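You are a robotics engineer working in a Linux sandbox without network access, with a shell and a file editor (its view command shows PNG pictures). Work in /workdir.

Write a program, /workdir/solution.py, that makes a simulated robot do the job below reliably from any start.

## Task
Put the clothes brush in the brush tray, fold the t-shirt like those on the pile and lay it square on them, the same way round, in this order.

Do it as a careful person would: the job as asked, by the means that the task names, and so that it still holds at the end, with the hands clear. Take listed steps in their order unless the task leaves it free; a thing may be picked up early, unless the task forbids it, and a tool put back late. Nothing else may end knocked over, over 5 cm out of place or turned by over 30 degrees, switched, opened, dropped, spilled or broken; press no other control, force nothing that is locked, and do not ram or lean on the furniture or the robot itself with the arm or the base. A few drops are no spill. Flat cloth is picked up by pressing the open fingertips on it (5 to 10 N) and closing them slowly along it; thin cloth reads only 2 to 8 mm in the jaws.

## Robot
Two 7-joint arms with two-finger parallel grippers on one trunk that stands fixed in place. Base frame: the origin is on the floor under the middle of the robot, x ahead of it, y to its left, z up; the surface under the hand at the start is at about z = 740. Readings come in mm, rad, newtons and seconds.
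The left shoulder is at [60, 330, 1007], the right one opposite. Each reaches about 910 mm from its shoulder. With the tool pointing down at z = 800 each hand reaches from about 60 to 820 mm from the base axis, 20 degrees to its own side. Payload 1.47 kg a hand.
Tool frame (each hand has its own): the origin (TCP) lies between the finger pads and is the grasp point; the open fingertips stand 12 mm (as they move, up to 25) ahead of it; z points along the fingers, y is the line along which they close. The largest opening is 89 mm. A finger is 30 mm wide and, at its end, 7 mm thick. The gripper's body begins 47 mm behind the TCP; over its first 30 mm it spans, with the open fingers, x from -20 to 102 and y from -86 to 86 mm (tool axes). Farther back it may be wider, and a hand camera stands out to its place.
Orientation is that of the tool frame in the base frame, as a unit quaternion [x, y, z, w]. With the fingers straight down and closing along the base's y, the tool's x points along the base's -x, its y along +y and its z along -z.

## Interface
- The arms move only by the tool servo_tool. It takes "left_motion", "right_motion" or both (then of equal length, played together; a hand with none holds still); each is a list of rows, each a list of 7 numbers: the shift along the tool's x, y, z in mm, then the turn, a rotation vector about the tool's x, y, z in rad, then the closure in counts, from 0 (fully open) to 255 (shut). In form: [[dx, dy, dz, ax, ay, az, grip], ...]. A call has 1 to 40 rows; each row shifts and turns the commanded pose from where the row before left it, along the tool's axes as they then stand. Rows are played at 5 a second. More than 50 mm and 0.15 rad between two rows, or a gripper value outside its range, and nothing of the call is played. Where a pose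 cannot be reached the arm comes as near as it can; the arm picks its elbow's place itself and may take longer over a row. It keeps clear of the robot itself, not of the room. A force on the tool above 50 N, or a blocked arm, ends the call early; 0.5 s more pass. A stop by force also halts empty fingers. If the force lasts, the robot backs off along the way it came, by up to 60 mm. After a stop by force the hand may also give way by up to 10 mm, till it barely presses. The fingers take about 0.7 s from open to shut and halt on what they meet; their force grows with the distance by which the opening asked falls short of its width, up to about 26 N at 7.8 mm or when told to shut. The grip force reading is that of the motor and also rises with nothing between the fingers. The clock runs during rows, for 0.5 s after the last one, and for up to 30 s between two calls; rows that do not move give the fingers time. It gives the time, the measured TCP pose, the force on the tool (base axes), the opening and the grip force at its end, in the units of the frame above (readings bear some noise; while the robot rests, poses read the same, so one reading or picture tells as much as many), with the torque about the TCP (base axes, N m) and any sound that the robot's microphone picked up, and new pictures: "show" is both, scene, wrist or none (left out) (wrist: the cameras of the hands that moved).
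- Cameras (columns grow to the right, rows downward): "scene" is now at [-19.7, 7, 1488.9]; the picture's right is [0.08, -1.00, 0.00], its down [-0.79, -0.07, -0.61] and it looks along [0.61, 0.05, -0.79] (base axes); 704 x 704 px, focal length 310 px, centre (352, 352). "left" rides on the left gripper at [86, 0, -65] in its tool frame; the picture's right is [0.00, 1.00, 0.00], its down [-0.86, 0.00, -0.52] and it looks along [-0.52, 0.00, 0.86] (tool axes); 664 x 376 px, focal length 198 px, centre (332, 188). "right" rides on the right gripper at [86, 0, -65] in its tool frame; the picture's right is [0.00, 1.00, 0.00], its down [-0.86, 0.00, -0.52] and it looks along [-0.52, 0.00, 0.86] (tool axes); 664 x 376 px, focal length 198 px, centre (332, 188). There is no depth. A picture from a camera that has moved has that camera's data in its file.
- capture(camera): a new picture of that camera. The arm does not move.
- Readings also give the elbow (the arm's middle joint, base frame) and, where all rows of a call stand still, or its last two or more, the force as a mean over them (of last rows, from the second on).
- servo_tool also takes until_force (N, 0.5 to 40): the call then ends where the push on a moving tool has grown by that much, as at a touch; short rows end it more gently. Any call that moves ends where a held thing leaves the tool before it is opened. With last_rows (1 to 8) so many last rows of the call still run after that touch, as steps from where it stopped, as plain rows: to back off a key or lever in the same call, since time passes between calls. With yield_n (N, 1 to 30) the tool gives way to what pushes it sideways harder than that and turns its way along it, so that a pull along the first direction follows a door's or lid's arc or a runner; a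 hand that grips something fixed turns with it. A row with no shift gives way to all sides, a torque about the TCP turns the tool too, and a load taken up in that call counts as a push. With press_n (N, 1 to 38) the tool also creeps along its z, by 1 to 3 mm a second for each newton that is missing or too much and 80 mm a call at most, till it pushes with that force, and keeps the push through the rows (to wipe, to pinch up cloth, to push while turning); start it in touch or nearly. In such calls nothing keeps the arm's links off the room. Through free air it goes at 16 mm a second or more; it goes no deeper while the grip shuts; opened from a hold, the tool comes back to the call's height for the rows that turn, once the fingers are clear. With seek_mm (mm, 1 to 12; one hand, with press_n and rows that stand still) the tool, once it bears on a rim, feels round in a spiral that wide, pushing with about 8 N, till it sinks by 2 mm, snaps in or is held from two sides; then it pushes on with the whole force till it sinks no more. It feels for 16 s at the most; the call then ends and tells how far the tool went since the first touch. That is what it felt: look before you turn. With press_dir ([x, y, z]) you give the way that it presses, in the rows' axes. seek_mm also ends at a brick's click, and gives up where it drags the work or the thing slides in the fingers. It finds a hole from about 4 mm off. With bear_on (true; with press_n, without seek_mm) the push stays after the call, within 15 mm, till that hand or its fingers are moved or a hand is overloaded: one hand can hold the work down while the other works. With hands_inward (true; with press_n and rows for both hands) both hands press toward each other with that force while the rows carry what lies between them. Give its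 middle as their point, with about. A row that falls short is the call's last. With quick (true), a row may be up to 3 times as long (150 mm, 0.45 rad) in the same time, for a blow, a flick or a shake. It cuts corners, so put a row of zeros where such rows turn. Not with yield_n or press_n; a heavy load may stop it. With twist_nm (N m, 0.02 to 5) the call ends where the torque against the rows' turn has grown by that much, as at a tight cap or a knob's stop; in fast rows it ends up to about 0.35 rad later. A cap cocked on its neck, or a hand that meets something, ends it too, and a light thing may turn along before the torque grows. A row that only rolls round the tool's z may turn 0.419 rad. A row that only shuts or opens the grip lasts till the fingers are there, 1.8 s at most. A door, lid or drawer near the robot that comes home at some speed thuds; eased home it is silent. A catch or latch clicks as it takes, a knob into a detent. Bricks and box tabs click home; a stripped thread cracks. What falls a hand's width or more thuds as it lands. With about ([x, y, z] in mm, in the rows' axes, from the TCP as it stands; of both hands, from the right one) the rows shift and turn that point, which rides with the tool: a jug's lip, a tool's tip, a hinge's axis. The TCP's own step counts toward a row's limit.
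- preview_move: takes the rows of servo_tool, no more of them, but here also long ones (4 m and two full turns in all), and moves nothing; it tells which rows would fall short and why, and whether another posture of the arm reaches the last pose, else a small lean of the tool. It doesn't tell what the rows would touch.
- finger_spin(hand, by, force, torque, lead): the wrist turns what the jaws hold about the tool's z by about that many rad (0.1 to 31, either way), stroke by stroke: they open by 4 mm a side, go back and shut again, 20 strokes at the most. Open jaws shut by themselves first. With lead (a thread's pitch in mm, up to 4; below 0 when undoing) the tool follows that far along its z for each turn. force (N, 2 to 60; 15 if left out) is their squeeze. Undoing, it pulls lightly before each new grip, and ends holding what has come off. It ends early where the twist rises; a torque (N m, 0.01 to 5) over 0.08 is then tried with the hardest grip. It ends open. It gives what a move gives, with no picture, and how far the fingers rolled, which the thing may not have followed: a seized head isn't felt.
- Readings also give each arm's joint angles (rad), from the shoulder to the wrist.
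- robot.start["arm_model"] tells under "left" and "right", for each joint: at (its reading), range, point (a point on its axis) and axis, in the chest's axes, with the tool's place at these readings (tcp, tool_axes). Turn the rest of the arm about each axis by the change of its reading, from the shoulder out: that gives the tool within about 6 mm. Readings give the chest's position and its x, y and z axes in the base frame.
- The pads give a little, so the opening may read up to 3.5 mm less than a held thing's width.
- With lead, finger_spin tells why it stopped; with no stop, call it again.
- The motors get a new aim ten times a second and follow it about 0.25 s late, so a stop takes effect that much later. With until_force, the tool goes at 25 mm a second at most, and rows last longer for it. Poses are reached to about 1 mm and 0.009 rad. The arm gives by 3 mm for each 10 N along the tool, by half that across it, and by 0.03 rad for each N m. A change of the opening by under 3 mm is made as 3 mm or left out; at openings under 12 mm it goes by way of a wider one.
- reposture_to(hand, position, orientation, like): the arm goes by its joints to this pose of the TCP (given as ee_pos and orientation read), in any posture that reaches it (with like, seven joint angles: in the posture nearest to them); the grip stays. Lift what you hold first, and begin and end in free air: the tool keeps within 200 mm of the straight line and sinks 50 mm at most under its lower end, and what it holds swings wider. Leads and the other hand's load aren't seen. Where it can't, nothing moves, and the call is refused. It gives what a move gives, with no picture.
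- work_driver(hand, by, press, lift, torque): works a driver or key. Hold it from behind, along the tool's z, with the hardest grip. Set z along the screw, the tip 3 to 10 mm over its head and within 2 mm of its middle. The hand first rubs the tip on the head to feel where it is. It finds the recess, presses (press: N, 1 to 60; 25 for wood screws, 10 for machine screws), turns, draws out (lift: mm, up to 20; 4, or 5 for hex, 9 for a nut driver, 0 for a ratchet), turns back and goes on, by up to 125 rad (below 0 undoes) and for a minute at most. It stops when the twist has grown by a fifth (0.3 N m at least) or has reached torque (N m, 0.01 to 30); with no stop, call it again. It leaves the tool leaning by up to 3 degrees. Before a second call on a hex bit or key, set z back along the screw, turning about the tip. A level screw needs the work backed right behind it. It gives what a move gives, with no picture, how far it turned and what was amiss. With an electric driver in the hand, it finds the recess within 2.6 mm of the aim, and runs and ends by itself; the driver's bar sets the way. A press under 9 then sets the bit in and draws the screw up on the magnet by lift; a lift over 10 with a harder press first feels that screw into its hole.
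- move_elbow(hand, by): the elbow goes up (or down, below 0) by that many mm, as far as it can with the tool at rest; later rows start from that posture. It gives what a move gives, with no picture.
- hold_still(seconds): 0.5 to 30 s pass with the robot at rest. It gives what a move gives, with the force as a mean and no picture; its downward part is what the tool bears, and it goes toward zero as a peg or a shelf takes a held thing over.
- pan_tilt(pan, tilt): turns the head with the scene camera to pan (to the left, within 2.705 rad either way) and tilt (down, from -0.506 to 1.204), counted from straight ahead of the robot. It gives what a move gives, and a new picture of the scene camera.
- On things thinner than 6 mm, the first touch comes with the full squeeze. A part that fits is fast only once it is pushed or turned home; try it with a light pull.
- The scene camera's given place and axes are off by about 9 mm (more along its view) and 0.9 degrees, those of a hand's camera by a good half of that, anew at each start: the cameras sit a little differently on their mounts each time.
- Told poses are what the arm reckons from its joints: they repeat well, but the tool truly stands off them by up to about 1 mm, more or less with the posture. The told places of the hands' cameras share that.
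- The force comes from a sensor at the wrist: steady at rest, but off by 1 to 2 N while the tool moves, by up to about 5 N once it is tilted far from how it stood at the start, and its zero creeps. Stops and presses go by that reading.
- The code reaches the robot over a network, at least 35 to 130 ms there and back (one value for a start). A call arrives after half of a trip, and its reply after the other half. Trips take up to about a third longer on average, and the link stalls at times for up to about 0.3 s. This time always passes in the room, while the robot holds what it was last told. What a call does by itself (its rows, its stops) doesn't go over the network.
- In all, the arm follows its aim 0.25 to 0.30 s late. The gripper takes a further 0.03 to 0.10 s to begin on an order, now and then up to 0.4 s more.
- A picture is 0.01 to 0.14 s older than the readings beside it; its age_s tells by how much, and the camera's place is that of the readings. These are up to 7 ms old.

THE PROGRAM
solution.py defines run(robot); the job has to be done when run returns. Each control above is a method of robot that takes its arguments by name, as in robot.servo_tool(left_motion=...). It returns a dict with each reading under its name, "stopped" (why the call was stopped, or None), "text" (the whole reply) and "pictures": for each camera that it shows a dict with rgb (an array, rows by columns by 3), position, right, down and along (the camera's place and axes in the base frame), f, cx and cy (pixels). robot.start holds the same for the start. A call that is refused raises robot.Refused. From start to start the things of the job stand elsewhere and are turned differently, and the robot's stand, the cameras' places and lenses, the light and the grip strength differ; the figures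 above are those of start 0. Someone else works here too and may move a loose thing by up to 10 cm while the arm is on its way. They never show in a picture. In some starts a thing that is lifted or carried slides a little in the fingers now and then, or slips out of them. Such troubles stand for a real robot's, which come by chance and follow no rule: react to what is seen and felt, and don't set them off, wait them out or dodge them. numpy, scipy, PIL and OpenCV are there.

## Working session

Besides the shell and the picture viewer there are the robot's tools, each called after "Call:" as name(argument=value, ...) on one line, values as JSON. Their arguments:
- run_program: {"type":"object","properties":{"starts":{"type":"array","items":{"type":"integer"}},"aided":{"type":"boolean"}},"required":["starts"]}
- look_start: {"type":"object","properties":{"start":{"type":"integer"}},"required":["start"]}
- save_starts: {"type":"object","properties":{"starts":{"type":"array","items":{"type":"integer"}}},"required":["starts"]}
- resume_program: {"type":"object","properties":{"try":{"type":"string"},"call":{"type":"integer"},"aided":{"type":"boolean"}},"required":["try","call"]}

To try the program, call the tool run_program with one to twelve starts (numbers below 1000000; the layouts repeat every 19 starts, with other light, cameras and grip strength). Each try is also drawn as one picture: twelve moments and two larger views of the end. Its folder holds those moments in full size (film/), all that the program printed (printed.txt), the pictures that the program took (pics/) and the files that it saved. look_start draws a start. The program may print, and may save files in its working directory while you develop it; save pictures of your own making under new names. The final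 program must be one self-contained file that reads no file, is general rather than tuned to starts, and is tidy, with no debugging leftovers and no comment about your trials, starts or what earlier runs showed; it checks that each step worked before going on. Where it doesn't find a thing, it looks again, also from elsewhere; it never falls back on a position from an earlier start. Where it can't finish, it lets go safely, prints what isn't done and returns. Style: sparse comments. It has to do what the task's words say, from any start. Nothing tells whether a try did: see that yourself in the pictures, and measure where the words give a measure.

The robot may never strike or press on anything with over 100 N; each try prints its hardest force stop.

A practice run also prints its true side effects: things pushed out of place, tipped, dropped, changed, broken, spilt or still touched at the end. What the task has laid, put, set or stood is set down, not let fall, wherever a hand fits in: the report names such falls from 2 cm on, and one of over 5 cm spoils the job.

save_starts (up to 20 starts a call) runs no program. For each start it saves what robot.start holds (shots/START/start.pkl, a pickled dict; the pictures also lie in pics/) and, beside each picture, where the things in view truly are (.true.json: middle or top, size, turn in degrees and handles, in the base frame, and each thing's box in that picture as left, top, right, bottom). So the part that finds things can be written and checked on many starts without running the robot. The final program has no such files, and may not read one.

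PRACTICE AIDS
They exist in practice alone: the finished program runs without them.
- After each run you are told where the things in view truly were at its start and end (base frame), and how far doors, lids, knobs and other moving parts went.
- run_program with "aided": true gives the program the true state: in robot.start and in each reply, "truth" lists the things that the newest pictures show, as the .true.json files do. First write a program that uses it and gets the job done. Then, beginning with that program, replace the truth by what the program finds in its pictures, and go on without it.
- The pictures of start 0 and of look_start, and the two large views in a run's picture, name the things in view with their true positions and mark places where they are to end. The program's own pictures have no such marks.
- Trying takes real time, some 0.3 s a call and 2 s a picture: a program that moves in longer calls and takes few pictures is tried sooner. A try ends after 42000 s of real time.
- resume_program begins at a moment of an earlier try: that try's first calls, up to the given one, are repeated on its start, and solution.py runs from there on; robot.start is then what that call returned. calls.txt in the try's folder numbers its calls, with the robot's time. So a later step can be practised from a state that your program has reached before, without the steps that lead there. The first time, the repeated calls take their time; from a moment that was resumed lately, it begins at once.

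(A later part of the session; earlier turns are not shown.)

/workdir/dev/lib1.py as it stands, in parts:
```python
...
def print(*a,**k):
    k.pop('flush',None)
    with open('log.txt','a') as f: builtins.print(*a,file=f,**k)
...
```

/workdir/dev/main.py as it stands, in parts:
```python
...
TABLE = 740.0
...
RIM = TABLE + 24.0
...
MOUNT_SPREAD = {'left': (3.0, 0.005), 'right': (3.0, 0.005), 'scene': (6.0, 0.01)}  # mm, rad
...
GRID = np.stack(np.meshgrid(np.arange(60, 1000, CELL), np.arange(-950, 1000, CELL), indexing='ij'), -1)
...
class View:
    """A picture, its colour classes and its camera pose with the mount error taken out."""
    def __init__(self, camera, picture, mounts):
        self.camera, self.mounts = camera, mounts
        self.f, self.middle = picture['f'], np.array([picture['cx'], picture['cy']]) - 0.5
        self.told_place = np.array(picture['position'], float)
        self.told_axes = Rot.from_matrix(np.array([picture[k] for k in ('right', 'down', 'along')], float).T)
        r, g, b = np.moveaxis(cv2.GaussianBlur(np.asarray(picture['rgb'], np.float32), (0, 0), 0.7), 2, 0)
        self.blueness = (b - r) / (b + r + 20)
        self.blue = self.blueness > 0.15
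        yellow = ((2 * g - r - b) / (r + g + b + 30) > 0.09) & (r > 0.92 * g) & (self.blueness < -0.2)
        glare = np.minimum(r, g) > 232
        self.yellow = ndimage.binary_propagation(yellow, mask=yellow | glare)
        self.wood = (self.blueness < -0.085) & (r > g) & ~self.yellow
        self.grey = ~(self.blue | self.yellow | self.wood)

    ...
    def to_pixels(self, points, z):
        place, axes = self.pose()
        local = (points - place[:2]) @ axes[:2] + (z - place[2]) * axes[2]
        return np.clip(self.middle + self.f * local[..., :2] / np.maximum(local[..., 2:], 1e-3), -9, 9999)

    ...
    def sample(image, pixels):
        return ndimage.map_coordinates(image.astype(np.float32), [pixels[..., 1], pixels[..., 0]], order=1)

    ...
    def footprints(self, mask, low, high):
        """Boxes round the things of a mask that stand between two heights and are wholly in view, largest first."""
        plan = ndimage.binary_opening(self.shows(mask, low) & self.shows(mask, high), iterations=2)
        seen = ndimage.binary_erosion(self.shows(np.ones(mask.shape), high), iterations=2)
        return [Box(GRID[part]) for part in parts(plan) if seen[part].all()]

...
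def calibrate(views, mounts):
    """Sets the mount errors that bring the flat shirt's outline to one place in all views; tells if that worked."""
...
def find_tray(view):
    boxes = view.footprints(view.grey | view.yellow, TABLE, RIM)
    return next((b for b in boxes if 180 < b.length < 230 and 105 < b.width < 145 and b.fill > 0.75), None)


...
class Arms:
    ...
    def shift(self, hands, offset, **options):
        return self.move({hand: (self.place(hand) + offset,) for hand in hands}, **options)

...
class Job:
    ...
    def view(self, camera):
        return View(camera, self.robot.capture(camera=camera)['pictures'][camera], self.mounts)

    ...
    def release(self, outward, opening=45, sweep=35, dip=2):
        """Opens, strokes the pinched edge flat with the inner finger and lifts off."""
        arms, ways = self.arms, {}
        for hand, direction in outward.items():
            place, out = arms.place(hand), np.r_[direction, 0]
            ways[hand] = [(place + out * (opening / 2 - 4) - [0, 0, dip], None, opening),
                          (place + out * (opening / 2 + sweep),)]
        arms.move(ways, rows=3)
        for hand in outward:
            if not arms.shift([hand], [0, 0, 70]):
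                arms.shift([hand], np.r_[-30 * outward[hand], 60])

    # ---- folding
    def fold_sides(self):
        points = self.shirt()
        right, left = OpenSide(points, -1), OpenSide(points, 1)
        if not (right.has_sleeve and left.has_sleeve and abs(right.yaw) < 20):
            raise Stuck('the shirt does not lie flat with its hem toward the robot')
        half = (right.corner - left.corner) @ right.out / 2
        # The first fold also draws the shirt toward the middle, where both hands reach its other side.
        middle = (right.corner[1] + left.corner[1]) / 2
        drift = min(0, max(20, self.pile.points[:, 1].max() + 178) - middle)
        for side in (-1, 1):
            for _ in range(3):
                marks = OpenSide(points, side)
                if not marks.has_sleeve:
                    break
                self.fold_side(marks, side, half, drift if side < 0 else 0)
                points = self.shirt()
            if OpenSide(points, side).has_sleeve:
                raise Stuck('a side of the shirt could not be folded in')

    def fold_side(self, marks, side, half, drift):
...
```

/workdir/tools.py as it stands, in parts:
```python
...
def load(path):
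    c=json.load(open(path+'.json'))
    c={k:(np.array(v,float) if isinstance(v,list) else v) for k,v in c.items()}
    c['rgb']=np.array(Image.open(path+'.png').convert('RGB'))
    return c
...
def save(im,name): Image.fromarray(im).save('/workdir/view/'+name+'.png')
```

Call:
run_program(starts=[0,1,2,3,4,6,5,14,7,10,8,18], aided=true)

```text
start 0: the program ran to its end; ended at 163 s after 82 calls; force stops 0; side effects: none; picture: runs/010_start0/film.png
truly, at the start (base frame, mm): clothes brush middle [340.0, 405.0, 756.0], turned -20.0 degrees; brush tray top [703.0, -500.0, 744.0], turned -79.0 degrees; blue t-shirt middle [565.0, 70.0, 742.0], its own corners (two of the hem, then the upper outer ends) [[198.0, -179.0, 742.0], [198.0, 319.0, 742.0], [748.0, 432.0, 741.0], [747.0, -292.0, 741.0]], the middle of its top edge [878.0, 70.0, 742.0], 100% lying open; folded blue t-shirt middle [391.0, -422.0, 769.0], turned -89.0 degrees; folded blue t-shirt middle [397.0, -418.0, 749.0], turned -91.0 degrees
truly, at the end (base frame, mm): clothes brush middle [705.0, -500.0, 760.0], turned -80.0 degrees; brush tray top [703.0, -500.0, 744.0], turned -79.0 degrees; blue t-shirt middle [565.0, 70.0, 742.0], its own corners (two of the hem, then the upper outer ends) [[198.0, -179.0, 742.0], [198.0, 319.0, 742.0], [748.0, 432.0, 741.0], [747.0, -292.0, 741.0]], the middle of its top edge [878.0, 70.0, 742.0], 100% lying open; folded blue t-shirt middle [391.0, -422.0, 769.0], turned -89.0 degrees; folded blue t-shirt middle [397.0, -418.0, 749.0], turned -91.0 degrees
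Edges beyond those of the pile (collar, fold, left, right): -15, -13, -11, -9 mm

start 1: the program ran to its end; ended at 155 s after 79 calls; force stops 0; side effects: none; picture: runs/010_start1/film.png
truly, at the start (base frame, mm): clothes brush middle [485.0, 525.0, 756.0], turned 12.0 degrees; brush tray top [700.0, -373.0, 744.0], turned -84.0 degrees; blue t-shirt middle [565.0, 120.0, 742.0], its own corners (two of the hem, then the upper outer ends) [[198.0, -129.0, 742.0], [198.0, 369.0, 742.0], [748.0, 482.0, 741.0], [747.0, -242.0, 741.0]], the middle of its top edge [878.0, 120.0, 742.0], 100% lying open; folded blue t-shirt middle [390.0, -369.0, 769.0], turned -89.0 degrees; folded blue t-shirt middle [396.0, -365.0, 749.0], turned -92.0 degrees; brush tray middle [700.0, -373.0, 752.0], turned -84.0 degrees
truly, at the end (base frame, mm): clothes brush middle [703.0, -372.0, 760.0], turned -84.0 degrees; brush tray top [700.0, -373.0, 744.0], turned -84.0 degrees; blue t-shirt middle [565.0, 120.0, 742.0], its own corners (two of the hem, then the upper outer ends) [[198.0, -129.0, 742.0], [198.0, 369.0, 742.0], [748.0, 482.0, 741.0], [747.0, -242.0, 741.0]], the middle of its top edge [878.0, 120.0, 742.0], 100% lying open; folded blue t-shirt middle [390.0, -369.0, 769.0], turned -89.0 degrees; folded blue t-shirt middle [396.0, -365.0, 749.0], turned -92.0 degrees
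Edges beyond those of the pile (collar, fold, left, right): -13, -14, -13, -9 mm

start 2: the program crashed; ended at 125 s after 93 calls; force stops 0; side effects: none; picture: runs/010_start2/film.png
truly, at the start (base frame, mm): clothes brush middle [437.0, 474.0, 756.0], turned 0.0 degrees; brush tray top [742.0, -330.0, 744.0], turned -100.0 degrees; blue t-shirt middle [565.0, 170.0, 742.0], its own corners (two of the hem, then the upper outer ends) [[198.0, -79.0, 742.0], [198.0, 419.0, 742.0], [748.0, 532.0, 741.0], [747.0, -192.0, 741.0]], the middle of its top edge [878.0, 170.0, 742.0], 100% lying open; folded blue t-shirt middle [393.0, -332.0, 769.0], turned -87.0 degrees; folded blue t-shirt middle [397.0, -325.0, 749.0], turned -90.0 degrees
truly, at the end (base frame, mm): clothes brush middle [744.0, -331.0, 760.0], turned -100.0 degrees; brush tray top [742.0, -330.0, 744.0], turned -100.0 degrees; blue t-shirt middle [565.0, 169.0, 742.0], its own corners (two of the hem, then the upper outer ends) [[198.0, -79.0, 742.0], [201.0, 419.0, 742.0], [745.0, 531.0, 741.0], [747.0, -192.0, 741.0]], the middle of its top edge [878.0, 170.0, 742.0], 100% lying open; folded blue t-shirt middle [393.0, -332.0, 769.0], turned -87.0 degrees; folded blue t-shirt middle [397.0, -325.0, 749.0], turned -90.0 degrees
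Traceback (most recent call last):
  File "solution.py", line 874, in run
    j=Dry(Proxy(robot)); j.survey(); j.stow_brush(); j.measure_pile(); log('PILE',j.pile.centre,j.pile.yaw,j.pile.length,j.pile.width,j.pile_top)
                                     ~~~~~~~~~~~~^^
  File "<string>", line 458, in stow_brush
  File "<string>", line 437, in search
job.Stuck: the tray was not found

start 3: the program ran to its end; ended at 161 s after 79 calls; force stops 0; side effects: none; picture: runs/010_start3/film.png
truly, at the start (base frame, mm): clothes brush middle [351.0, 616.0, 756.0], turned 147.0 degrees; brush tray top [742.0, -282.0, 744.0], turned -53.0 degrees; blue t-shirt middle [565.0, 220.0, 742.0], its own corners (two of the hem, then the upper outer ends) [[198.0, -29.0, 742.0], [198.0, 469.0, 742.0], [748.0, 582.0, 741.0], [747.0, -142.0, 741.0]], the middle of its top edge [878.0, 220.0, 742.0], 100% lying open; folded blue t-shirt middle [391.0, -272.0, 769.0], turned -89.0 degrees; folded blue t-shirt middle [397.0, -268.0, 749.0], turned -91.0 degrees
truly, at the end (base frame, mm): clothes brush middle [744.0, -282.0, 760.0], turned 127.0 degrees; brush tray top [742.0, -282.0, 744.0], turned -53.0 degrees; blue t-shirt middle [565.0, 220.0, 742.0], its own corners (two of the hem, then the upper outer ends) [[198.0, -29.0, 742.0], [198.0, 469.0, 742.0], [748.0, 582.0, 741.0], [748.0, -142.0, 741.0]], the middle of its top edge [878.0, 220.0, 742.0], 100% lying open; folded blue t-shirt middle [391.0, -272.0, 769.0], turned -89.0 degrees; folded blue t-shirt middle [397.0, -268.0, 749.0], turned -91.0 degrees
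Edges beyond those of the pile (collar, fold, left, right): -15, -14, -11, -9 mm

start 4: the program ran to its end; ended at 180 s after 95 calls; force stops 0; side effects: none; picture: runs/010_start4/film.png
truly, at the start (base frame, mm): clothes brush middle [405.0, 485.0, 756.0], turned 151.0 degrees; brush tray top [740.0, -472.0, 744.0], turned -86.0 degrees; blue t-shirt middle [565.0, 70.0, 742.0], its own corners (two of the hem, then the upper outer ends) [[198.0, -179.0, 742.0], [198.0, 319.0, 742.0], [748.0, 432.0, 741.0], [747.0, -292.0, 741.0]], the middle of its top edge [878.0, 70.0, 742.0], 100% lying open; folded blue t-shirt middle [389.0, -421.0, 769.0], turned -90.0 degrees; folded blue t-shirt middle [394.0, -418.0, 749.0], turned -93.0 degrees
truly, at the end (base frame, mm): clothes brush middle [742.0, -472.0, 760.0], turned 94.0 degrees; brush tray top [740.0, -472.0, 744.0], turned -86.0 degrees; blue t-shirt middle [565.0, 70.0, 742.0], its own corners (two of the hem, then the upper outer ends) [[198.0, -179.0, 742.0], [198.0, 319.0, 742.0], [748.0, 432.0, 741.0], [747.0, -292.0, 741.0]], the middle of its top edge [878.0, 70.0, 742.0], 100% lying open; folded blue t-shirt middle [389.0, -421.0, 769.0], turned -90.0 degrees; folded blue t-shirt middle [394.0, -418.0, 749.0], turned -93.0 degrees
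Edges beyond those of the pile (collar, fold, left, right): -13, -13, -12, -10 mm

start 6: the program ran to its end; ended at 175 s after 88 calls; force stops 0; side effects: none; picture: runs/010_start6/film.png
truly, at the start (base frame, mm): clothes brush middle [326.0, 409.0, 756.0], turned 1.0 degrees; brush tray top [760.0, -391.0, 744.0], turned -64.0 degrees; blue t-shirt middle [565.0, 120.0, 742.0], its own corners (two of the hem, then the upper outer ends) [[198.0, -129.0, 742.0], [198.0, 369.0, 742.0], [748.0, 482.0, 741.0], [747.0, -242.0, 741.0]], the middle of its top edge [878.0, 120.0, 742.0], 100% lying open; folded blue t-shirt middle [391.0, -375.0, 769.0], turned -89.0 degrees; folded blue t-shirt middle [397.0, -370.0, 749.0], turned -91.0 degrees
truly, at the end (base frame, mm): clothes brush middle [762.0, -390.0, 760.0], turned -64.0 degrees; brush tray top [760.0, -391.0, 744.0], turned -64.0 degrees; blue t-shirt middle [565.0, 120.0, 742.0], its own corners (two of the hem, then the upper outer ends) [[198.0, -129.0, 742.0], [198.0, 369.0, 742.0], [748.0, 482.0, 741.0], [747.0, -242.0, 741.0]], the middle of its top edge [878.0, 120.0, 742.0], 100% lying open; folded blue t-shirt middle [391.0, -375.0, 769.0], turned -89.0 degrees; folded blue t-shirt middle [397.0, -370.0, 749.0], turned -91.0 degrees
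Edges beyond those of the pile (collar, fold, left, right): -13, -14, -12, -10 mm

start 5: the program ran to its end; ended at 162 s after 82 calls; force stops 0; side effects: none; picture: runs/010_start5/film.png
truly, at the start (base frame, mm): clothes brush middle [514.0, 483.0, 756.0], turned 21.0 degrees; brush tray top [689.0, -371.0, 744.0], turned -80.0 degrees; blue t-shirt middle [565.0, 170.0, 742.0], its own corners (two of the hem, then the upper outer ends) [[198.0, -79.0, 742.0], [198.0, 419.0, 742.0], [748.0, 532.0, 741.0], [747.0, -192.0, 741.0]], the middle of its top edge [878.0, 170.0, 742.0], 100% lying open; folded blue t-shirt middle [390.0, -340.0, 769.0], turned -89.0 degrees; folded blue t-shirt middle [395.0, -336.0, 749.0], turned -92.0 degrees
truly, at the end (base frame, mm): clothes brush middle [688.0, -373.0, 760.0], turned -80.0 degrees; brush tray top [689.0, -371.0, 744.0], turned -80.0 degrees; blue t-shirt middle [565.0, 170.0, 742.0], its own corners (two of the hem, then the upper outer ends) [[198.0, -79.0, 742.0], [198.0, 419.0, 742.0], [748.0, 532.0, 741.0], [748.0, -192.0, 741.0]], the middle of its top edge [878.0, 170.0, 742.0], 100% lying open; folded blue t-shirt middle [390.0, -340.0, 769.0], turned -89.0 degrees; folded blue t-shirt middle [395.0, -336.0, 749.0], turned -92.0 degrees
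Edges beyond those of the pile (collar, fold, left, right): -15, -14, -14, -10 mm

start 14: the program ran to its end; ended at 153 s after 79 calls; force stops 0; side effects: none; picture: runs/010_start14/film.png
truly, at the start (base frame, mm): clothes brush middle [353.0, 587.0, 756.0], turned 2.0 degrees; brush tray top [742.0, -323.0, 744.0], turned -114.0 degrees; blue t-shirt middle [565.0, 220.0, 742.0], its own corners (two of the hem, then the upper outer ends) [[198.0, -29.0, 742.0], [198.0, 469.0, 742.0], [748.0, 582.0, 741.0], [747.0, -142.0, 741.0]], the middle of its top edge [878.0, 220.0, 742.0], 100% lying open; folded blue t-shirt middle [388.0, -267.0, 769.0], turned -89.0 degrees; folded blue t-shirt middle [393.0, -264.0, 749.0], turned -92.0 degrees
truly, at the end (base frame, mm): clothes brush middle [744.0, -323.0, 760.0], turned -115.0 degrees; brush tray top [742.0, -323.0, 744.0], turned -114.0 degrees; blue t-shirt middle [565.0, 220.0, 742.0], its own corners (two of the hem, then the upper outer ends) [[198.0, -29.0, 742.0], [198.0, 469.0, 742.0], [748.0, 582.0, 741.0], [747.0, -142.0, 741.0]], the middle of its top edge [878.0, 220.0, 742.0], 100% lying open; folded blue t-shirt middle [388.0, -267.0, 769.0], turned -89.0 degrees; folded blue t-shirt middle [393.0, -264.0, 749.0], turned -92.0 degrees
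Edges beyond those of the pile (collar, fold, left, right): -13, -15, -12, -12 mm

start 7: the program ran to its end; ended at 162 s after 80 calls; force stops 0; side effects: none; picture: runs/010_start7/film.png
truly, at the start (base frame, mm): clothes brush middle [429.0, 494.0, 756.0], turned 49.0 degrees; brush tray top [687.0, -448.0, 744.0], turned -90.0 degrees; blue t-shirt middle [565.0, 70.0, 742.0], its own corners (two of the hem, then the upper outer ends) [[198.0, -179.0, 742.0], [198.0, 319.0, 742.0], [748.0, 432.0, 741.0], [747.0, -292.0, 741.0]], the middle of its top edge [878.0, 70.0, 742.0], 100% lying open; folded blue t-shirt middle [391.0, -422.0, 769.0], turned -89.0 degrees; folded blue t-shirt middle [397.0, -418.0, 749.0], turned -91.0 degrees
truly, at the end (base frame, mm): clothes brush middle [687.0, -449.0, 760.0], turned -90.0 degrees; brush tray top [687.0, -448.0, 744.0], turned -90.0 degrees; blue t-shirt middle [565.0, 70.0, 742.0], its own corners (two of the hem, then the upper outer ends) [[198.0, -179.0, 742.0], [198.0, 319.0, 742.0], [748.0, 432.0, 741.0], [748.0, -292.0, 741.0]], the middle of its top edge [878.0, 70.0, 742.0], 100% lying open; folded blue t-shirt middle [391.0, -422.0, 769.0], turned -89.0 degrees; folded blue t-shirt middle [397.0, -418.0, 749.0], turned -91.0 degrees; brush tray middle [687.0, -448.0, 752.0], turned -90.0 degrees
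Edges beyond those of the pile (collar, fold, left, right): -15, -13, -13, -10 mm

start 10: the program ran to its end; ended at 154 s after 79 calls; force stops 0; side effects: none; picture: runs/010_start10/film.png
truly, at the start (base frame, mm): clothes brush middle [487.0, 500.0, 756.0], turned -23.0 degrees; brush tray top [684.0, -395.0, 744.0], turned -82.0 degrees; blue t-shirt middle [565.0, 120.0, 742.0], its own corners (two of the hem, then the upper outer ends) [[198.0, -129.0, 742.0], [198.0, 369.0, 742.0], [748.0, 482.0, 741.0], [747.0, -242.0, 741.0]], the middle of its top edge [878.0, 120.0, 742.0], 100% lying open; folded blue t-shirt middle [391.0, -372.0, 769.0], turned -89.0 degrees; folded blue t-shirt middle [397.0, -368.0, 749.0], turned -91.0 degrees
truly, at the end (base frame, mm): clothes brush middle [685.0, -394.0, 760.0], turned -82.0 degrees; brush tray top [684.0, -395.0, 744.0], turned -82.0 degrees; blue t-shirt middle [565.0, 120.0, 742.0], its own corners (two of the hem, then the upper outer ends) [[198.0, -129.0, 742.0], [198.0, 369.0, 742.0], [748.0, 482.0, 741.0], [747.0, -242.0, 741.0]], the middle of its top edge [878.0, 120.0, 742.0], 100% lying open; folded blue t-shirt middle [391.0, -372.0, 769.0], turned -89.0 degrees; folded blue t-shirt middle [397.0, -368.0, 749.0], turned -91.0 degrees
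Edges beyond those of the pile (collar, fold, left, right): -13, -13, -12, -10 mm

start 8: the program ran to its end; ended at 167 s after 85 calls; force stops 0; side effects: none; picture: runs/010_start8/film.png
truly, at the start (base frame, mm): clothes brush middle [552.0, 560.0, 756.0], turned 1.0 degrees; brush tray top [772.0, -346.0, 744.0], turned -126.0 degrees; blue t-shirt middle [565.0, 170.0, 742.0], its own corners (two of the hem, then the upper outer ends) [[198.0, -79.0, 742.0], [198.0, 419.0, 742.0], [748.0, 532.0, 741.0], [747.0, -192.0, 741.0]], the middle of its top edge [878.0, 170.0, 742.0], 100% lying open; folded blue t-shirt middle [391.0, -322.0, 769.0], turned -89.0 degrees; folded blue t-shirt middle [397.0, -318.0, 749.0], turned -91.0 degrees
truly, at the end (base frame, mm): clothes brush middle [774.0, -344.0, 760.0], turned -126.0 degrees; brush tray top [772.0, -346.0, 744.0], turned -126.0 degrees; blue t-shirt middle [565.0, 170.0, 742.0], its own corners (two of the hem, then the upper outer ends) [[198.0, -79.0, 742.0], [198.0, 419.0, 742.0], [748.0, 532.0, 741.0], [747.0, -192.0, 741.0]], the middle of its top edge [878.0, 170.0, 742.0], 100% lying open; folded blue t-shirt middle [391.0, -322.0, 769.0], turned -89.0 degrees; folded blue t-shirt middle [397.0, -318.0, 749.0], turned -91.0 degrees
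Edges beyond those of the pile (collar, fold, left, right): -13, -13, -11, -10 mm

start 18: the program ran to its end; ended at 160 s after 82 calls; force stops 0; side effects: none; picture: runs/010_start18/film.png
truly, at the start (base frame, mm): clothes brush middle [453.0, 628.0, 756.0], turned -3.0 degrees; brush tray top [717.0, -444.0, 744.0], turned -107.0 degrees; blue t-shirt middle [565.0, 120.0, 742.0], its own corners (two of the hem, then the upper outer ends) [[198.0, -129.0, 742.0], [198.0, 369.0, 742.0], [748.0, 482.0, 741.0], [747.0, -242.0, 741.0]], the middle of its top edge [878.0, 120.0, 742.0], 100% lying open; folded blue t-shirt middle [394.0, -387.0, 769.0], turned -88.0 degrees; folded blue t-shirt middle [398.0, -382.0, 749.0], turned -90.0 degrees
truly, at the end (base frame, mm): clothes brush middle [719.0, -444.0, 760.0], turned -107.0 degrees; brush tray top [717.0, -444.0, 744.0], turned -107.0 degrees; blue t-shirt middle [565.0, 120.0, 742.0], its own corners (two of the hem, then the upper outer ends) [[198.0, -129.0, 742.0], [198.0, 369.0, 742.0], [748.0, 482.0, 741.0], [747.0, -242.0, 741.0]], the middle of its top edge [878.0, 120.0, 742.0], 100% lying open; folded blue t-shirt middle [394.0, -387.0, 769.0], turned -88.0 degrees; folded blue t-shirt middle [398.0, -382.0, 749.0], turned -90.0 degrees
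Edges beyond those of the pile (collar, fold, left, right): -13, -14, -11, -10 mm
```

```bash
cd /workdir; for s in 0 4 7 1 18 6 10 5 8 3 14; do echo "=== $s"; grep PILE runs/010_start$s/log.txt; grep -B3 TEXT runs/010_start$s/log.txt | grep -E 'TEXT|^#' | cut -c1-220; grep -A2 'lay_on_pile' runs/010_start$s/log.txt | grep -E ' left p' | sed -n '3,4p' | cut -c1-200; done; grep -E '^#|TEXT' runs/010_start2/log.txt | cut -c1-170 | grep -v capture | sed -n '8,200p'
```

```text
=== 0
PILE [ 391.43531872 -422.50515865] 0.7111178308361258 361.47583172238024 284.52436569121414 770.0
#25 [215s clk 35.5] servo_tool  set_brush_down<hand_brush_over<stow_brush 
    TEXT ["stopped in row 9 (left hand): the force on the tool changed by as much as was asked; the commanded pose now lies on the row's line, as far along as the tool got"]
#45 [403s clk 65.5] servo_tool  set_brush_down<put_in_tray<stow_brush 
    TEXT ["stopped in row 14 (right hand): the force on the tool changed by as much as was asked; the commanded pose now lies on the row's line, as far along as the tool got"]
    left p=[226.0, -312.8, 825.8] F=[-0.7, -0.2, 0.5] w=0.0 q=[0.93, 0.95, 0.57, 1.16, -0.32, 1.18, -0.13] el=[195.0, 102.0, 1143.0] 
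    left p=[193.0, -313.3, 825.7] F=[-0.4, 0.2, -0.1] w=30.1 q=[0.95, 0.91, 0.58, 1.23, -0.31, 1.14, -0.08] el=[186.0, 103.0, 1152.0] 
=== 4
PILE [ 386. -422.] -4.440892098500626e-16 358.0 284.00000000000006 773.0
#25 [202s clk 34.6] servo_tool  set_brush_down<hand_brush_over<stow_brush 
    TEXT ["stopped in row 6 (left hand): the force on the tool changed by as much as was asked; the commanded pose now lies on the row's line, as far along as the tool got"]
#40 [316s clk None] capture right view<brush_offset<take_brush
#41 [379s clk 57.7] servo_tool  carry_brush<put_in_tray<stow_brush 
    TEXT ['stopped in row 5 (right hand): the held thing left the tool; the commanded pose is now the measured one']
#61 [485s clk 87.6] servo_tool  set_brush_down<put_in_tray<stow_brush 
    TEXT ["stopped in row 13 (right hand): the force on the tool changed by as much as was asked; the commanded pose now lies on the row's line, as far along as the tool got"]
    left p=[223.4, -308.6, 829.9] F=[0.3, 0.1, 0.0] w=0.0 q=[0.7, 0.87, 0.71, 1.45, -0.16, 0.89, -0.26] el=[229.0, 142.0, 1165.0] 
    left p=[189.8, -308.4, 829.9] F=[0.1, 0.4, 0.1] w=30.0 q=[0.73, 0.84, 0.72, 1.52, -0.15, 0.83, -0.21] el=[220.0, 142.0, 1174.0] 
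=== 7
PILE [ 388.5133995  -421.11540709] 1.2181101359106465 358.2184225386269 284.7866091942164 771.0
#25 [199s clk 35.4] servo_tool  set_brush_down<hand_brush_over<stow_brush 
    TEXT ["stopped in row 8 (left hand): the force on the tool changed by as much as was asked; the commanded pose now lies on the row's line, as far along as the tool got"]
#45 [402s clk 66.8] servo_tool  set_brush_down<put_in_tray<stow_brush 
    TEXT ["stopped in row 13 (right hand): the force on the tool changed by as much as was asked; the commanded pose now lies on the row's line, as far along as the tool got"]
#69 [765s clk 140.4] servo_tool  lay_on_pile<_run_code<_run_module_as_main 
    TEXT ['left hand out of reach, approached as far as the arm can: row 12 (row 12: the arm is stretched; short by 8.0 mm and 0.017 rad)']
#71 [776s clk 144.0] servo_tool  release<lay_on_pile<_run_code 
    TEXT ['left hand out of reach, approached as far as the arm can: row 2 (row 2: the arm is stretched; short by 15.0 mm and 0.0 rad)']
#72 [778s clk 144.8] servo_tool  release<lay_on_pile<_run_code 
    TEXT ['left hand out of reach, approached as far as the arm can: row 1 (row 1: the arm is stretched; short by 30.0 mm and 0.0 rad)']
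    left p=[275.2, -313.2, 868.7] F=[0.6, -0.1, 0.9] w=0.0 q=[1.1, 1.21, 0.49, 0.46, -0.34, 1.66, -0.25] el=[170.0, 60.0, 1068.0] 
    left p=[241.9, -313.6, 869.3] F=[0.4, 0.3, 0.1] w=29.9 q=[1.05, 1.07, 0.52, 0.75, -0.33, 1.53, -0.17] el=[175.0, 75.0, 1109.0] 
=== 1
PILE [ 388.13316592 -368.22749836] 0.8596167082496742 359.71966761793567 284.8084067288079 772.0
#25 [193s clk 35.4] servo_tool  set_brush_down<hand_brush_over<stow_brush 
    TEXT ["stopped in row 7 (left hand): the force on the tool changed by as much as was asked; the commanded pose now lies on the row's line, as far along as the tool got"]
#45 [344s clk 62.4] servo_tool  set_brush_down<put_in_tray<stow_brush 
    TEXT ["stopped in row 14 (right hand): the force on the tool changed by as much as was asked; the commanded pose now lies on the row's line, as far along as the tool got"]
    left p=[222.1, -258.8, 828.5] F=[0.3, -0.2, -0.5] w=0.0 q=[0.83, 0.74, 0.56, 1.5, -0.23, 1.04, -0.16] el=[196.0, 141.0, 1193.0] 
    left p=[188.8, -259.6, 829.4] F=[1.0, -0.5, -0.4] w=30.0 q=[0.86, 0.71, 0.57, 1.56, -0.23, 1.01, -0.1] el=[186.0, 141.0, 1200.0] 
=== 18
PILE [ 390.78143275 -387.42332316] 2.078470483524507 359.6595978433569 283.6291957778068 772.0
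#25 [201s clk 35.0] servo_tool  set_brush_down<hand_brush_over<stow_brush 
    TEXT ["stopped in row 7 (left hand): the force on the tool changed by as much as was asked; the commanded pose now lies on the row's line, as far along as the tool got"]
#45 [380s clk 63.5] servo_tool  set_brush_down<put_in_tray<stow_brush 
    TEXT ["stopped in row 12 (right hand): the force on the tool changed by as much as was asked; the commanded pose now lies on the row's line, as far along as the tool got"]
    left p=[222.0, -283.3, 828.0] F=[-0.5, -0.1, 0.4] w=0.0 q=[0.86, 0.83, 0.58, 1.38, -0.27, 1.09, -0.11] el=[198.0, 126.0, 1173.0] 
    left p=[188.7, -284.5, 827.7] F=[-0.3, 0.2, 0.6] w=30.0 q=[0.89, 0.8, 0.58, 1.43, -0.27, 1.06, -0.06] el=[189.0, 125.0, 1180.0] 
=== 6
PILE [ 388.26287809 -375.60119065] 1.222556557225616 362.6434746675999 286.19138281393725 770.0
#25 [208s clk 35.2] servo_tool  set_brush_down<hand_brush_over<stow_brush 
    TEXT ["stopped in row 7 (left hand): the force on the tool changed by as much as was asked; the commanded pose now lies on the row's line, as far along as the tool got"]
#45 [368s clk 66.5] servo_tool  set_brush_down<put_in_tray<stow_brush 
    TEXT ["stopped in row 13 (right hand): the force on the tool changed by as much as was asked; the commanded pose now lies on the row's line, as far along as the tool got"]
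    left p=[222.9, -263.2, 825.4] F=[0.4, -0.1, 0.1] w=0.0 q=[0.62, 0.73, 0.7, 1.69, -0.06, 0.78, -0.31] el=[224.0, 172.0, 1199.0] 
    left p=[190.2, -263.5, 825.9] F=[0.4, 0.1, 0.0] w=29.6 q=[0.65, 0.7, 0.71, 1.75, -0.05, 0.74, -0.27] el=[214.0, 171.0, 1206.0] 
=== 10
PILE [ 388.09989045 -371.99842761] 0.9549296585513731 359.55029744700585 284.8274607837279 770.0
#25 [207s clk 34.8] servo_tool  set_brush_down<hand_brush_over<stow_brush 
    TEXT ["stopped in row 7 (left hand): the force on the tool changed by as much as was asked; the commanded pose now lies on the row's line, as far along as the tool got"]
#45 [379s clk 62.1] servo_tool  set_brush_down<put_in_tray<stow_brush 
    TEXT ["stopped in row 13 (right hand): the force on the tool changed by as much as was asked; the commanded pose now lies on the row's line, as far along as the tool got"]
    left p=[223.2, -268.1, 825.8] F=[-0.2, 0.7, 0.5] w=0.0 q=[0.95, 1.05, 0.55, 0.95, -0.19, 1.53, -0.24] el=[199.0, 90.0, 1115.0] 
    left p=[190.3, -268.7, 826.0] F=[-0.1, 0.9, 0.5] w=30.0 q=[0.96, 1.0, 0.56, 1.06, -0.18, 1.47, -0.19] el=[193.0, 94.0, 1129.0] 
=== 5
PILE [ 385.65599271 -339.43963202] 0.8793921269216434 360.6024365959545 284.70347419078826 772.0
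#25 [208s clk 35.3] servo_tool  set_brush_down<hand_brush_over<stow_brush 
    TEXT ["stopped in row 7 (left hand): the force on the tool changed by as much as was asked; the commanded pose now lies on the row's line, as far along as the tool got"]
#45 [382s clk 65.0] servo_tool  set_brush_down<put_in_tray<stow_brush 
    TEXT ["stopped in row 13 (right hand): the force on the tool changed by as much as was asked; the commanded pose now lies on the row's line, as far along as the tool got"]
    left p=[220.4, -228.6, 828.0] F=[0.3, 0.1, -0.2] w=0.0 q=[0.57, 0.61, 0.68, 1.86, 0.05, 0.72, -0.4] el=[211.0, 193.0, 1224.0] 
    left p=[188.0, -229.1, 827.9] F=[0.3, 0.0, -0.2] w=29.9 q=[0.6, 0.58, 0.7, 1.92, 0.06, 0.68, -0.36] el=[200.0, 192.0, 1231.0] 
=== 8
PILE [ 387.92340573 -323.56870326] 1.1331030074671902 359.5344926789918 285.03481077918383 771.0
#25 [215s clk 36.2] servo_tool  set_brush_down<hand_brush_over<stow_brush 
    TEXT ["stopped in row 6 (left hand): the force on the tool changed by as much as was asked; the commanded pose now lies on the row's line, as far along as the tool got"]
#45 [391s clk 65.9] servo_tool  set_brush_down<put_in_tray<stow_brush 
    TEXT ["stopped in row 12 (right hand): the force on the tool changed by as much as was asked; the commanded pose now lies on the row's line, as far along as the tool got"]
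    left p=[225.1, -216.3, 825.5] F=[0.8, -0.5, 0.8] w=0.0 q=[0.82, 0.83, 0.53, 1.34, -0.13, 1.37, -0.28] el=[208.0, 131.0, 1172.0] 
    left p=[191.3, -217.2, 825.2] F=[0.9, -0.4, 0.7] w=30.4 q=[0.84, 0.79, 0.55, 1.42, -0.11, 1.32, -0.24] el=[199.0, 132.0, 1181.0] 
=== 3
PILE [ 389.00336349 -272.49256151] 1.28278611745713 360.87997626583484 283.7502294940409 771.0
#25 [219s clk 37.2] servo_tool  set_brush_down<hand_brush_over<stow_brush 
    TEXT ["stopped in row 8 (left hand): the force on the tool changed by as much as was asked; the commanded pose now lies on the row's line, as far along as the tool got"]
#45 [420s clk 67.3] servo_tool  set_brush_down<put_in_tray<stow_brush 
    TEXT ["stopped in row 14 (right hand): the force on the tool changed by as much as was asked; the commanded pose now lies on the row's line, as far along as the tool got"]
    left p=[220.0, -163.7, 827.6] F=[0.1, 0.0, 0.0] w=0.0 q=[0.69, 0.44, 0.55, 1.96, -0.08, 0.86, -0.29] el=[169.0, 204.0, 1254.0] 
    left p=[188.1, -163.8, 828.4] F=[0.0, 0.0, 0.1] w=29.5 q=[0.72, 0.41, 0.57, 2.01, -0.07, 0.83, -0.24] el=[158.0, 205.0, 1259.0] 
=== 14
PILE [ 385.99051674 -266.9821457 ] 0.012630815066047574 361.9894096855786 285.9872070392155 770.0
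#25 [217s clk 33.4] servo_tool  set_brush_down<hand_brush_over<stow_brush 
    TEXT ["stopped in row 8 (left hand): the force on the tool changed by as much as was asked; the commanded pose now lies on the row's line, as far along as the tool got"]
#45 [385s clk 62.1] servo_tool  set_brush_down<put_in_tray<stow_brush 
    TEXT ["stopped in row 13 (right hand): the force on the tool changed by as much as was asked; the commanded pose now lies on the row's line, as far along as the tool got"]
    left p=[221.9, -153.7, 825.7] F=[-0.1, -0.1, 0.6] w=0.0 q=[0.52, 0.38, 0.62, 2.12, 0.3, 0.68, -0.66] el=[174.0, 229.0, 1263.0] 
    left p=[190.0, -153.4, 826.2] F=[0.0, -0.2, 0.5] w=30.3 q=[0.55, 0.35, 0.65, 2.18, 0.33, 0.64, -0.63] el=[162.0, 230.0, 1268.0] 
#15 [66s clk 19.8] servo_tool  park<stow_brush<_run_code 
#16 [72s clk 21.7] servo_tool  take_brush<stow_brush<_run_code 
#18 [77s clk 23.2] servo_tool  take_brush<stow_brush<_run_code 
#20 [81s clk 24.2] servo_tool  take_brush<stow_brush<_run_code 
#21 [90s clk 26.7] servo_tool  take_brush<stow_brush<_run_code 
#22 [96s clk 28.5] servo_tool  take_brush<stow_brush<_run_code 
#24 [102s clk 30.0] servo_tool  carry_brush<hand_brush_over<stow_brush 
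    TEXT ['stopped in row 4 (left hand): the held thing left the tool; the commanded pose is now the measured one']
#25 [107s clk 31.7] servo_tool  stow_brush<_run_code<_run_module_as_main 
#26 [111s clk 33.1] servo_tool  rise<stow_brush<_run_code 
#27 [117s clk 35.5] servo_tool  park<search<stow_brush 
#29 [124s clk 37.4] servo_tool  park<search<stow_brush 
#31 [129s clk 38.6] servo_tool  park<stow_brush<_run_code 
#32 [134s clk 40.4] servo_tool  take_brush<stow_brush<_run_code 
#34 [139s clk 42.0] servo_tool  take_brush<stow_brush<_run_code 
#36 [144s clk 43.6] servo_tool  take_brush<stow_brush<_run_code 
#37 [151s clk 45.8] servo_tool  take_brush<stow_brush<_run_code 
#38 [157s clk 47.7] servo_tool  take_brush<stow_brush<_run_code 
#40 [230s clk 49.6] servo_tool  carry_brush<hand_brush_over<stow_brush 
    TEXT ['stopped in row 6 (left hand): the held thing left the tool; the commanded pose is now the measured one']
#41 [323s clk 51.3] servo_tool  stow_brush<_run_code<_run_module_as_main 
#42 [326s clk 52.5] servo_tool  rise<stow_brush<_run_code 
#43 [333s clk 55.2] servo_tool  park<search<stow_brush 
#45 [341s clk 57.1] servo_tool  park<search<stow_brush 
#47 [346s clk 58.3] servo_tool  park<stow_brush<_run_code 
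#48 [352s clk 60.3] servo_tool  take_brush<stow_brush<_run_code 
#50 [357s clk 61.8] servo_tool  take_brush<stow_brush<_run_code 
#52 [362s clk 63.4] servo_tool  take_brush<stow_brush<_run_code 
#53 [369s clk 65.9] servo_tool  take_brush<stow_brush<_run_code 
#54 [391s clk 67.7] servo_tool  take_brush<stow_brush<_run_code 
#56 [420s clk 71.9] servo_tool  carry_brush<hand_brush_over<stow_brush 
#57 [463s clk 74.2] servo_tool  set_brush_down<hand_brush_over<stow_brush 
    TEXT ["stopped in row 8 (left hand): the force on the tool changed by as much as was asked; the commanded pose now lies on the row's line, as far along as the tool go
#58 [472s clk 75.5] servo_tool  stow_brush<_run_code<_run_module_as_main 
#59 [475s clk 76.8] servo_tool  rise<stow_brush<_run_code 
#60 [484s clk 80.3] servo_tool  park<search<stow_brush 
#62 [490s clk 81.5] servo_tool  park<search<stow_brush 
#64 [495s clk 82.6] servo_tool  park<stow_brush<_run_code 
#65 [505s clk 86.4] servo_tool  take_brush<stow_brush<_run_code 
#67 [510s clk 87.9] servo_tool  take_brush<stow_brush<_run_code 
#69 [516s clk 89.6] servo_tool  take_brush<stow_brush<_run_code 
#70 [523s clk 92.2] servo_tool  take_brush<stow_brush<_run_code 
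#71 [534s clk 94.1] servo_tool  take_brush<stow_brush<_run_code 
#73 [556s clk 98.7] servo_tool  carry_brush<put_in_tray<stow_brush 
#76 [565s clk 100.4] servo_tool  carry_brush<put_in_tray<stow_brush 
#77 [577s clk 103.9] servo_tool  set_brush_down<put_in_tray<stow_brush 
    TEXT ["stopped in row 14 (right hand): the force on the tool changed by as much as was asked; the commanded pose now lies on the row's line, as far along as the tool 
#78 [581s clk 105.2] servo_tool  stow_brush<_run_code<_run_module_as_main 
#79 [587s clk 107.3] servo_tool  rise<stow_brush<_run_code 
#80 [597s clk 110.9] servo_tool  park<search<stow_brush 
#82 [607s clk 114.4] servo_tool  look<search<stow_brush 
#85 [618s clk 118.0] servo_tool  look<search<stow_brush 
#88 [628s clk 121.2] servo_tool  look<search<stow_brush 
#91 [639s clk 124.9] servo_tool  look<search<stow_brush 
```

```bash
cd /workdir/dev; ls ../runs/010_start2/pics | grep png | tr '\n' ' '; cat > t2.py <<'EOF'
import sys,glob
sys.path.insert(0,'/workdir'); sys.path.insert(0,'/workdir/dev')
from tools import load,save
from main import *
def mounts(d):
    M={k:np.zeros(6) for k in MOUNT_SPREAD}
    fs=sorted(glob.glob(d+'/pics/*.png'))[:8]; ok=calibrate([View(f[:-4].split('_')[-1],load(f[:-4]),M) for f in fs],M); assert ok
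    return M
def classes(v):
    im=np.zeros(v.blue.shape+(3,),'u1'); im[v.blue]=(0,0,255); im[v.wood]=(120,70,20); im[v.yellow]=(255,255,0); im[v.grey]=128; return im
if __name__=='__main__':
    d='/workdir/runs/010_start2'; M=mounts(d); ims=[]
    fs=sorted(glob.glob(d+'/pics/*.png')); fs=[[f for f in fs if 'scene' in f][-1]]+[f for f in fs if 'right' in f][-4:-2]
    for f in fs:
        c=load(f[:-4]); v=View(f[:-4].split('_')[-1],c,M)
        print([(b.centre.round(),round(b.length),round(b.width),round(b.fill,2)) for b in v.footprints(v.grey|v.yellow,740,764)])
        ims.append(np.vstack([x[150:526,20:684] if 'scene' in f else x for x in(c['rgb'],classes(v))]))
    save(np.hstack(ims),'m')
EOF
python t2.py
```

```text
000_left.png 000_right.png 000_scene.png 005_left.png 006_right.png 009_left.png 010_right.png 012_scene.png 014_scene.png 016_scene.png 019_left.png 021_left.png 026_left.png 033_scene.png 035_scene.png 038_left.png 040_left.png 045_left.png 052_scene.png 054_scene.png 057_left.png 059_left.png 064_left.png 072_scene.png 074_scene.png 077_right.png 080_right.png 085_right.png 087_right.png 088_right.png 096_scene.png 098_left.png 099_right.png 102_left.png 103_right.png 105_left.png 106_right.png 109_left.png 110_right.png [(array([ 743., -331.]), 200, 118, np.float64(0.37)), (array([ 761., -339.]), 142, 40, np.float64(0.85)), (array([ 729., -330.]), 146, 29, np.float64(0.73)), (array([876., 692.]), 94, 42, np.float64(0.71)), (array([ 790., -351.]), 153, 34, np.float64(0.42))]
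[(array([ 741., -331.]), 201, 121, np.float64(0.56)), (array([ 747., -334.]), 146, 42, np.float64(0.9))]
[(array([ 742., -329.]), 205, 119, np.float64(0.46)), (array([ 755., -329.]), 145, 39, np.float64(0.88)), (array([ 785., -323.]), 156, 40, np.float64(0.43)), (array([ 343., -322.]), 76, 69, np.float64(0.51))]
```

View /workdir/view/m.png

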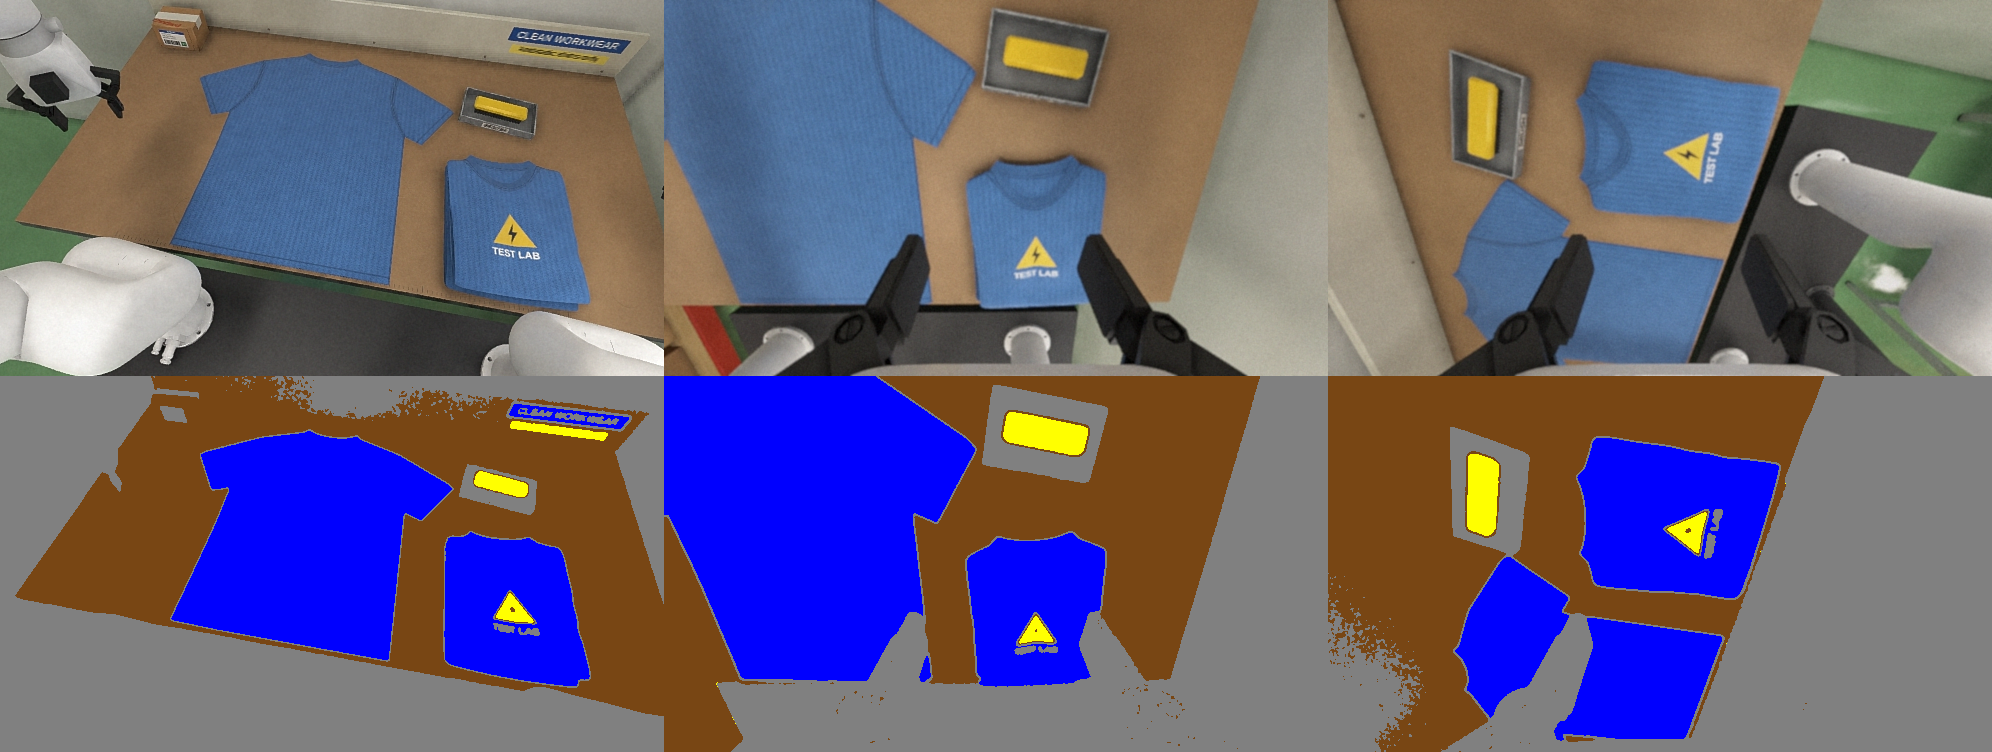

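```bash
cd /workdir/dev; python - <<'EOF'
s=open('main.py').read()
def sub(a,b):
    global s
    assert a in s,a
    s=s.replace(a,b)
sub("""        self.wood = (self.blueness < -0.085) & (r > g) & ~self.yellow
""","""        tones = self.sample(self.blueness, self.to_pixels(GRID[80::8, 100:-100:8], TABLE))
        table_tone = np.median(np.append(tones[(tones < -0.1) & (tones > -0.38)], [-0.21] * 20))
        self.wood = (self.blueness < table_tone + 0.105) & (r > 0.98 * g) & ~self.yellow
""")
sub("""    boxes = view.footprints(view.grey | view.yellow, TABLE, RIM)
""","""    boxes = view.footprints(view.grey | ndimage.binary_dilation(view.yellow, iterations=3), TABLE, RIM)
""")
sub("""        for hand in outward:
            if not arms.shift([hand], [0, 0, 70]):
                arms.shift([hand], np.r_[-30 * outward[hand], 60])
""","""        if not arms.shift(outward, [0, 0, 70]):
            for hand, direction in outward.items():
                arms.shift([hand], np.r_[-30 * direction, 60])
""")
sub("""        middle = (right.corner[1] + left.corner[1]) / 2
        drift = min(0, max(20, self.pile.points[:, 1].max() + 178) - middle)
""","""        middle = max(20, self.pile.points[:, 1].max() + 178)
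""")
sub("""                self.fold_side(marks, side, half, drift if side < 0 else 0)
""","""                self.fold_side(marks, side, half, min(0, middle - marks.corner[1] - half) if side < 0 else 0)
""")
open('main.py','w').write(s)
EOF
cat > t7.py <<'EOF'
from t2 import *
import os
for d in sorted(glob.glob('/workdir/runs/010_start*')):
    M=mounts(d); out=''
    for f in sorted(glob.glob(d+'/pics/*scene.png'))[1:]:
        v=View('scene',load(f[:-4]),M); out+=' '+''.join(k if fn(v) else '-' for k,fn in(('T',find_tray),('B',find_brush),('P',find_pile)))
    print(d[-8:],out)
EOF
python t7.py
```

```text
0_start0  TBP TBP TBP TBP TBP TBP TBP TBP TBP TBP
0_start1  TBP TBP TBP TBP TBP TBP TBP TBP TBP TBP
_start10  TBP TBP TBP TBP TBP TBP TBP TBP TBP TBP
_start14  TBP TBP TBP TBP TBP TBP TBP TBP TBP TBP
_start18  TBP TBP TBP TBP TBP TBP TBP TBP TBP TBP
0_start2  TBP TBP TBP TBP TBP TBP TBP TBP TBP TBP
0_start3  TBP TBP TBP TBP TBP TBP TBP TBP TBP TBP
0_start4  TBP TBP TBP TBP TBP TBP TBP TBP TBP TBP TBP TBP
0_start5  TBP TBP TBP TBP TBP TBP TBP TBP TBP TBP
0_start6  TBP TBP TBP TBP TBP TBP TBP TBP TBP TBP
0_start7  TBP TBP TBP TBP TBP TBP TBP TBP TBP TBP
0_start8  TBP TBP TBP TBP TBP TBP TBP TBP TBP TBP
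```

Call:
save_starts(starts=[900000,900001,900002,900003,900004,900005,900006,900007,900008,900009,900010,900011,900012,900013,900014,900015,900016,900017,900018,900019])

```text
shots/900000: start.pkl, pics/000_scene.true.json, pics/000_right.true.json, pics/000_left.true.json
shots/900001: start.pkl, pics/000_scene.true.json, pics/000_right.true.json, pics/000_left.true.json
shots/900002: start.pkl, pics/000_scene.true.json, pics/000_right.true.json, pics/000_left.true.json
shots/900003: start.pkl, pics/000_scene.true.json, pics/000_right.true.json, pics/000_left.true.json
shots/900004: start.pkl, pics/000_scene.true.json, pics/000_right.true.json, pics/000_left.true.json
shots/900005: start.pkl, pics/000_scene.true.json, pics/000_right.true.json, pics/000_left.true.json
shots/900006: start.pkl, pics/000_scene.true.json, pics/000_right.true.json, pics/000_left.true.json
shots/900007: start.pkl, pics/000_scene.true.json, pics/000_right.true.json, pics/000_left.true.json
shots/900008: start.pkl, pics/000_scene.true.json, pics/000_right.true.json, pics/000_left.true.json
shots/900009: start.pkl, pics/000_scene.true.json, pics/000_right.true.json, pics/000_left.true.json
shots/900010: start.pkl, pics/000_scene.true.json, pics/000_right.true.json, pics/000_left.true.json
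shots/900011: start.pkl, pics/000_scene.true.json, pics/000_right.true.json, pics/000_left.true.json
shots/900012: start.pkl, pics/000_scene.true.json, pics/000_right.true.json, pics/000_left.true.json
shots/900013: start.pkl, pics/000_scene.true.json, pics/000_right.true.json, pics/000_left.true.json
shots/900014: start.pkl, pics/000_scene.true.json, pics/000_right.true.json, pics/000_left.true.json
shots/900015: start.pkl, pics/000_scene.true.json, pics/000_right.true.json, pics/000_left.true.json
shots/900016: start.pkl, pics/000_scene.true.json, pics/000_right.true.json, pics/000_left.true.json
shots/900017: start.pkl, pics/000_scene.true.json, pics/000_right.true.json, pics/000_left.true.json
shots/900018: start.pkl, pics/000_scene.true.json, pics/000_right.true.json, pics/000_left.true.json
shots/900019: start.pkl, pics/000_scene.true.json, pics/000_right.true.json, pics/000_left.true.json
```

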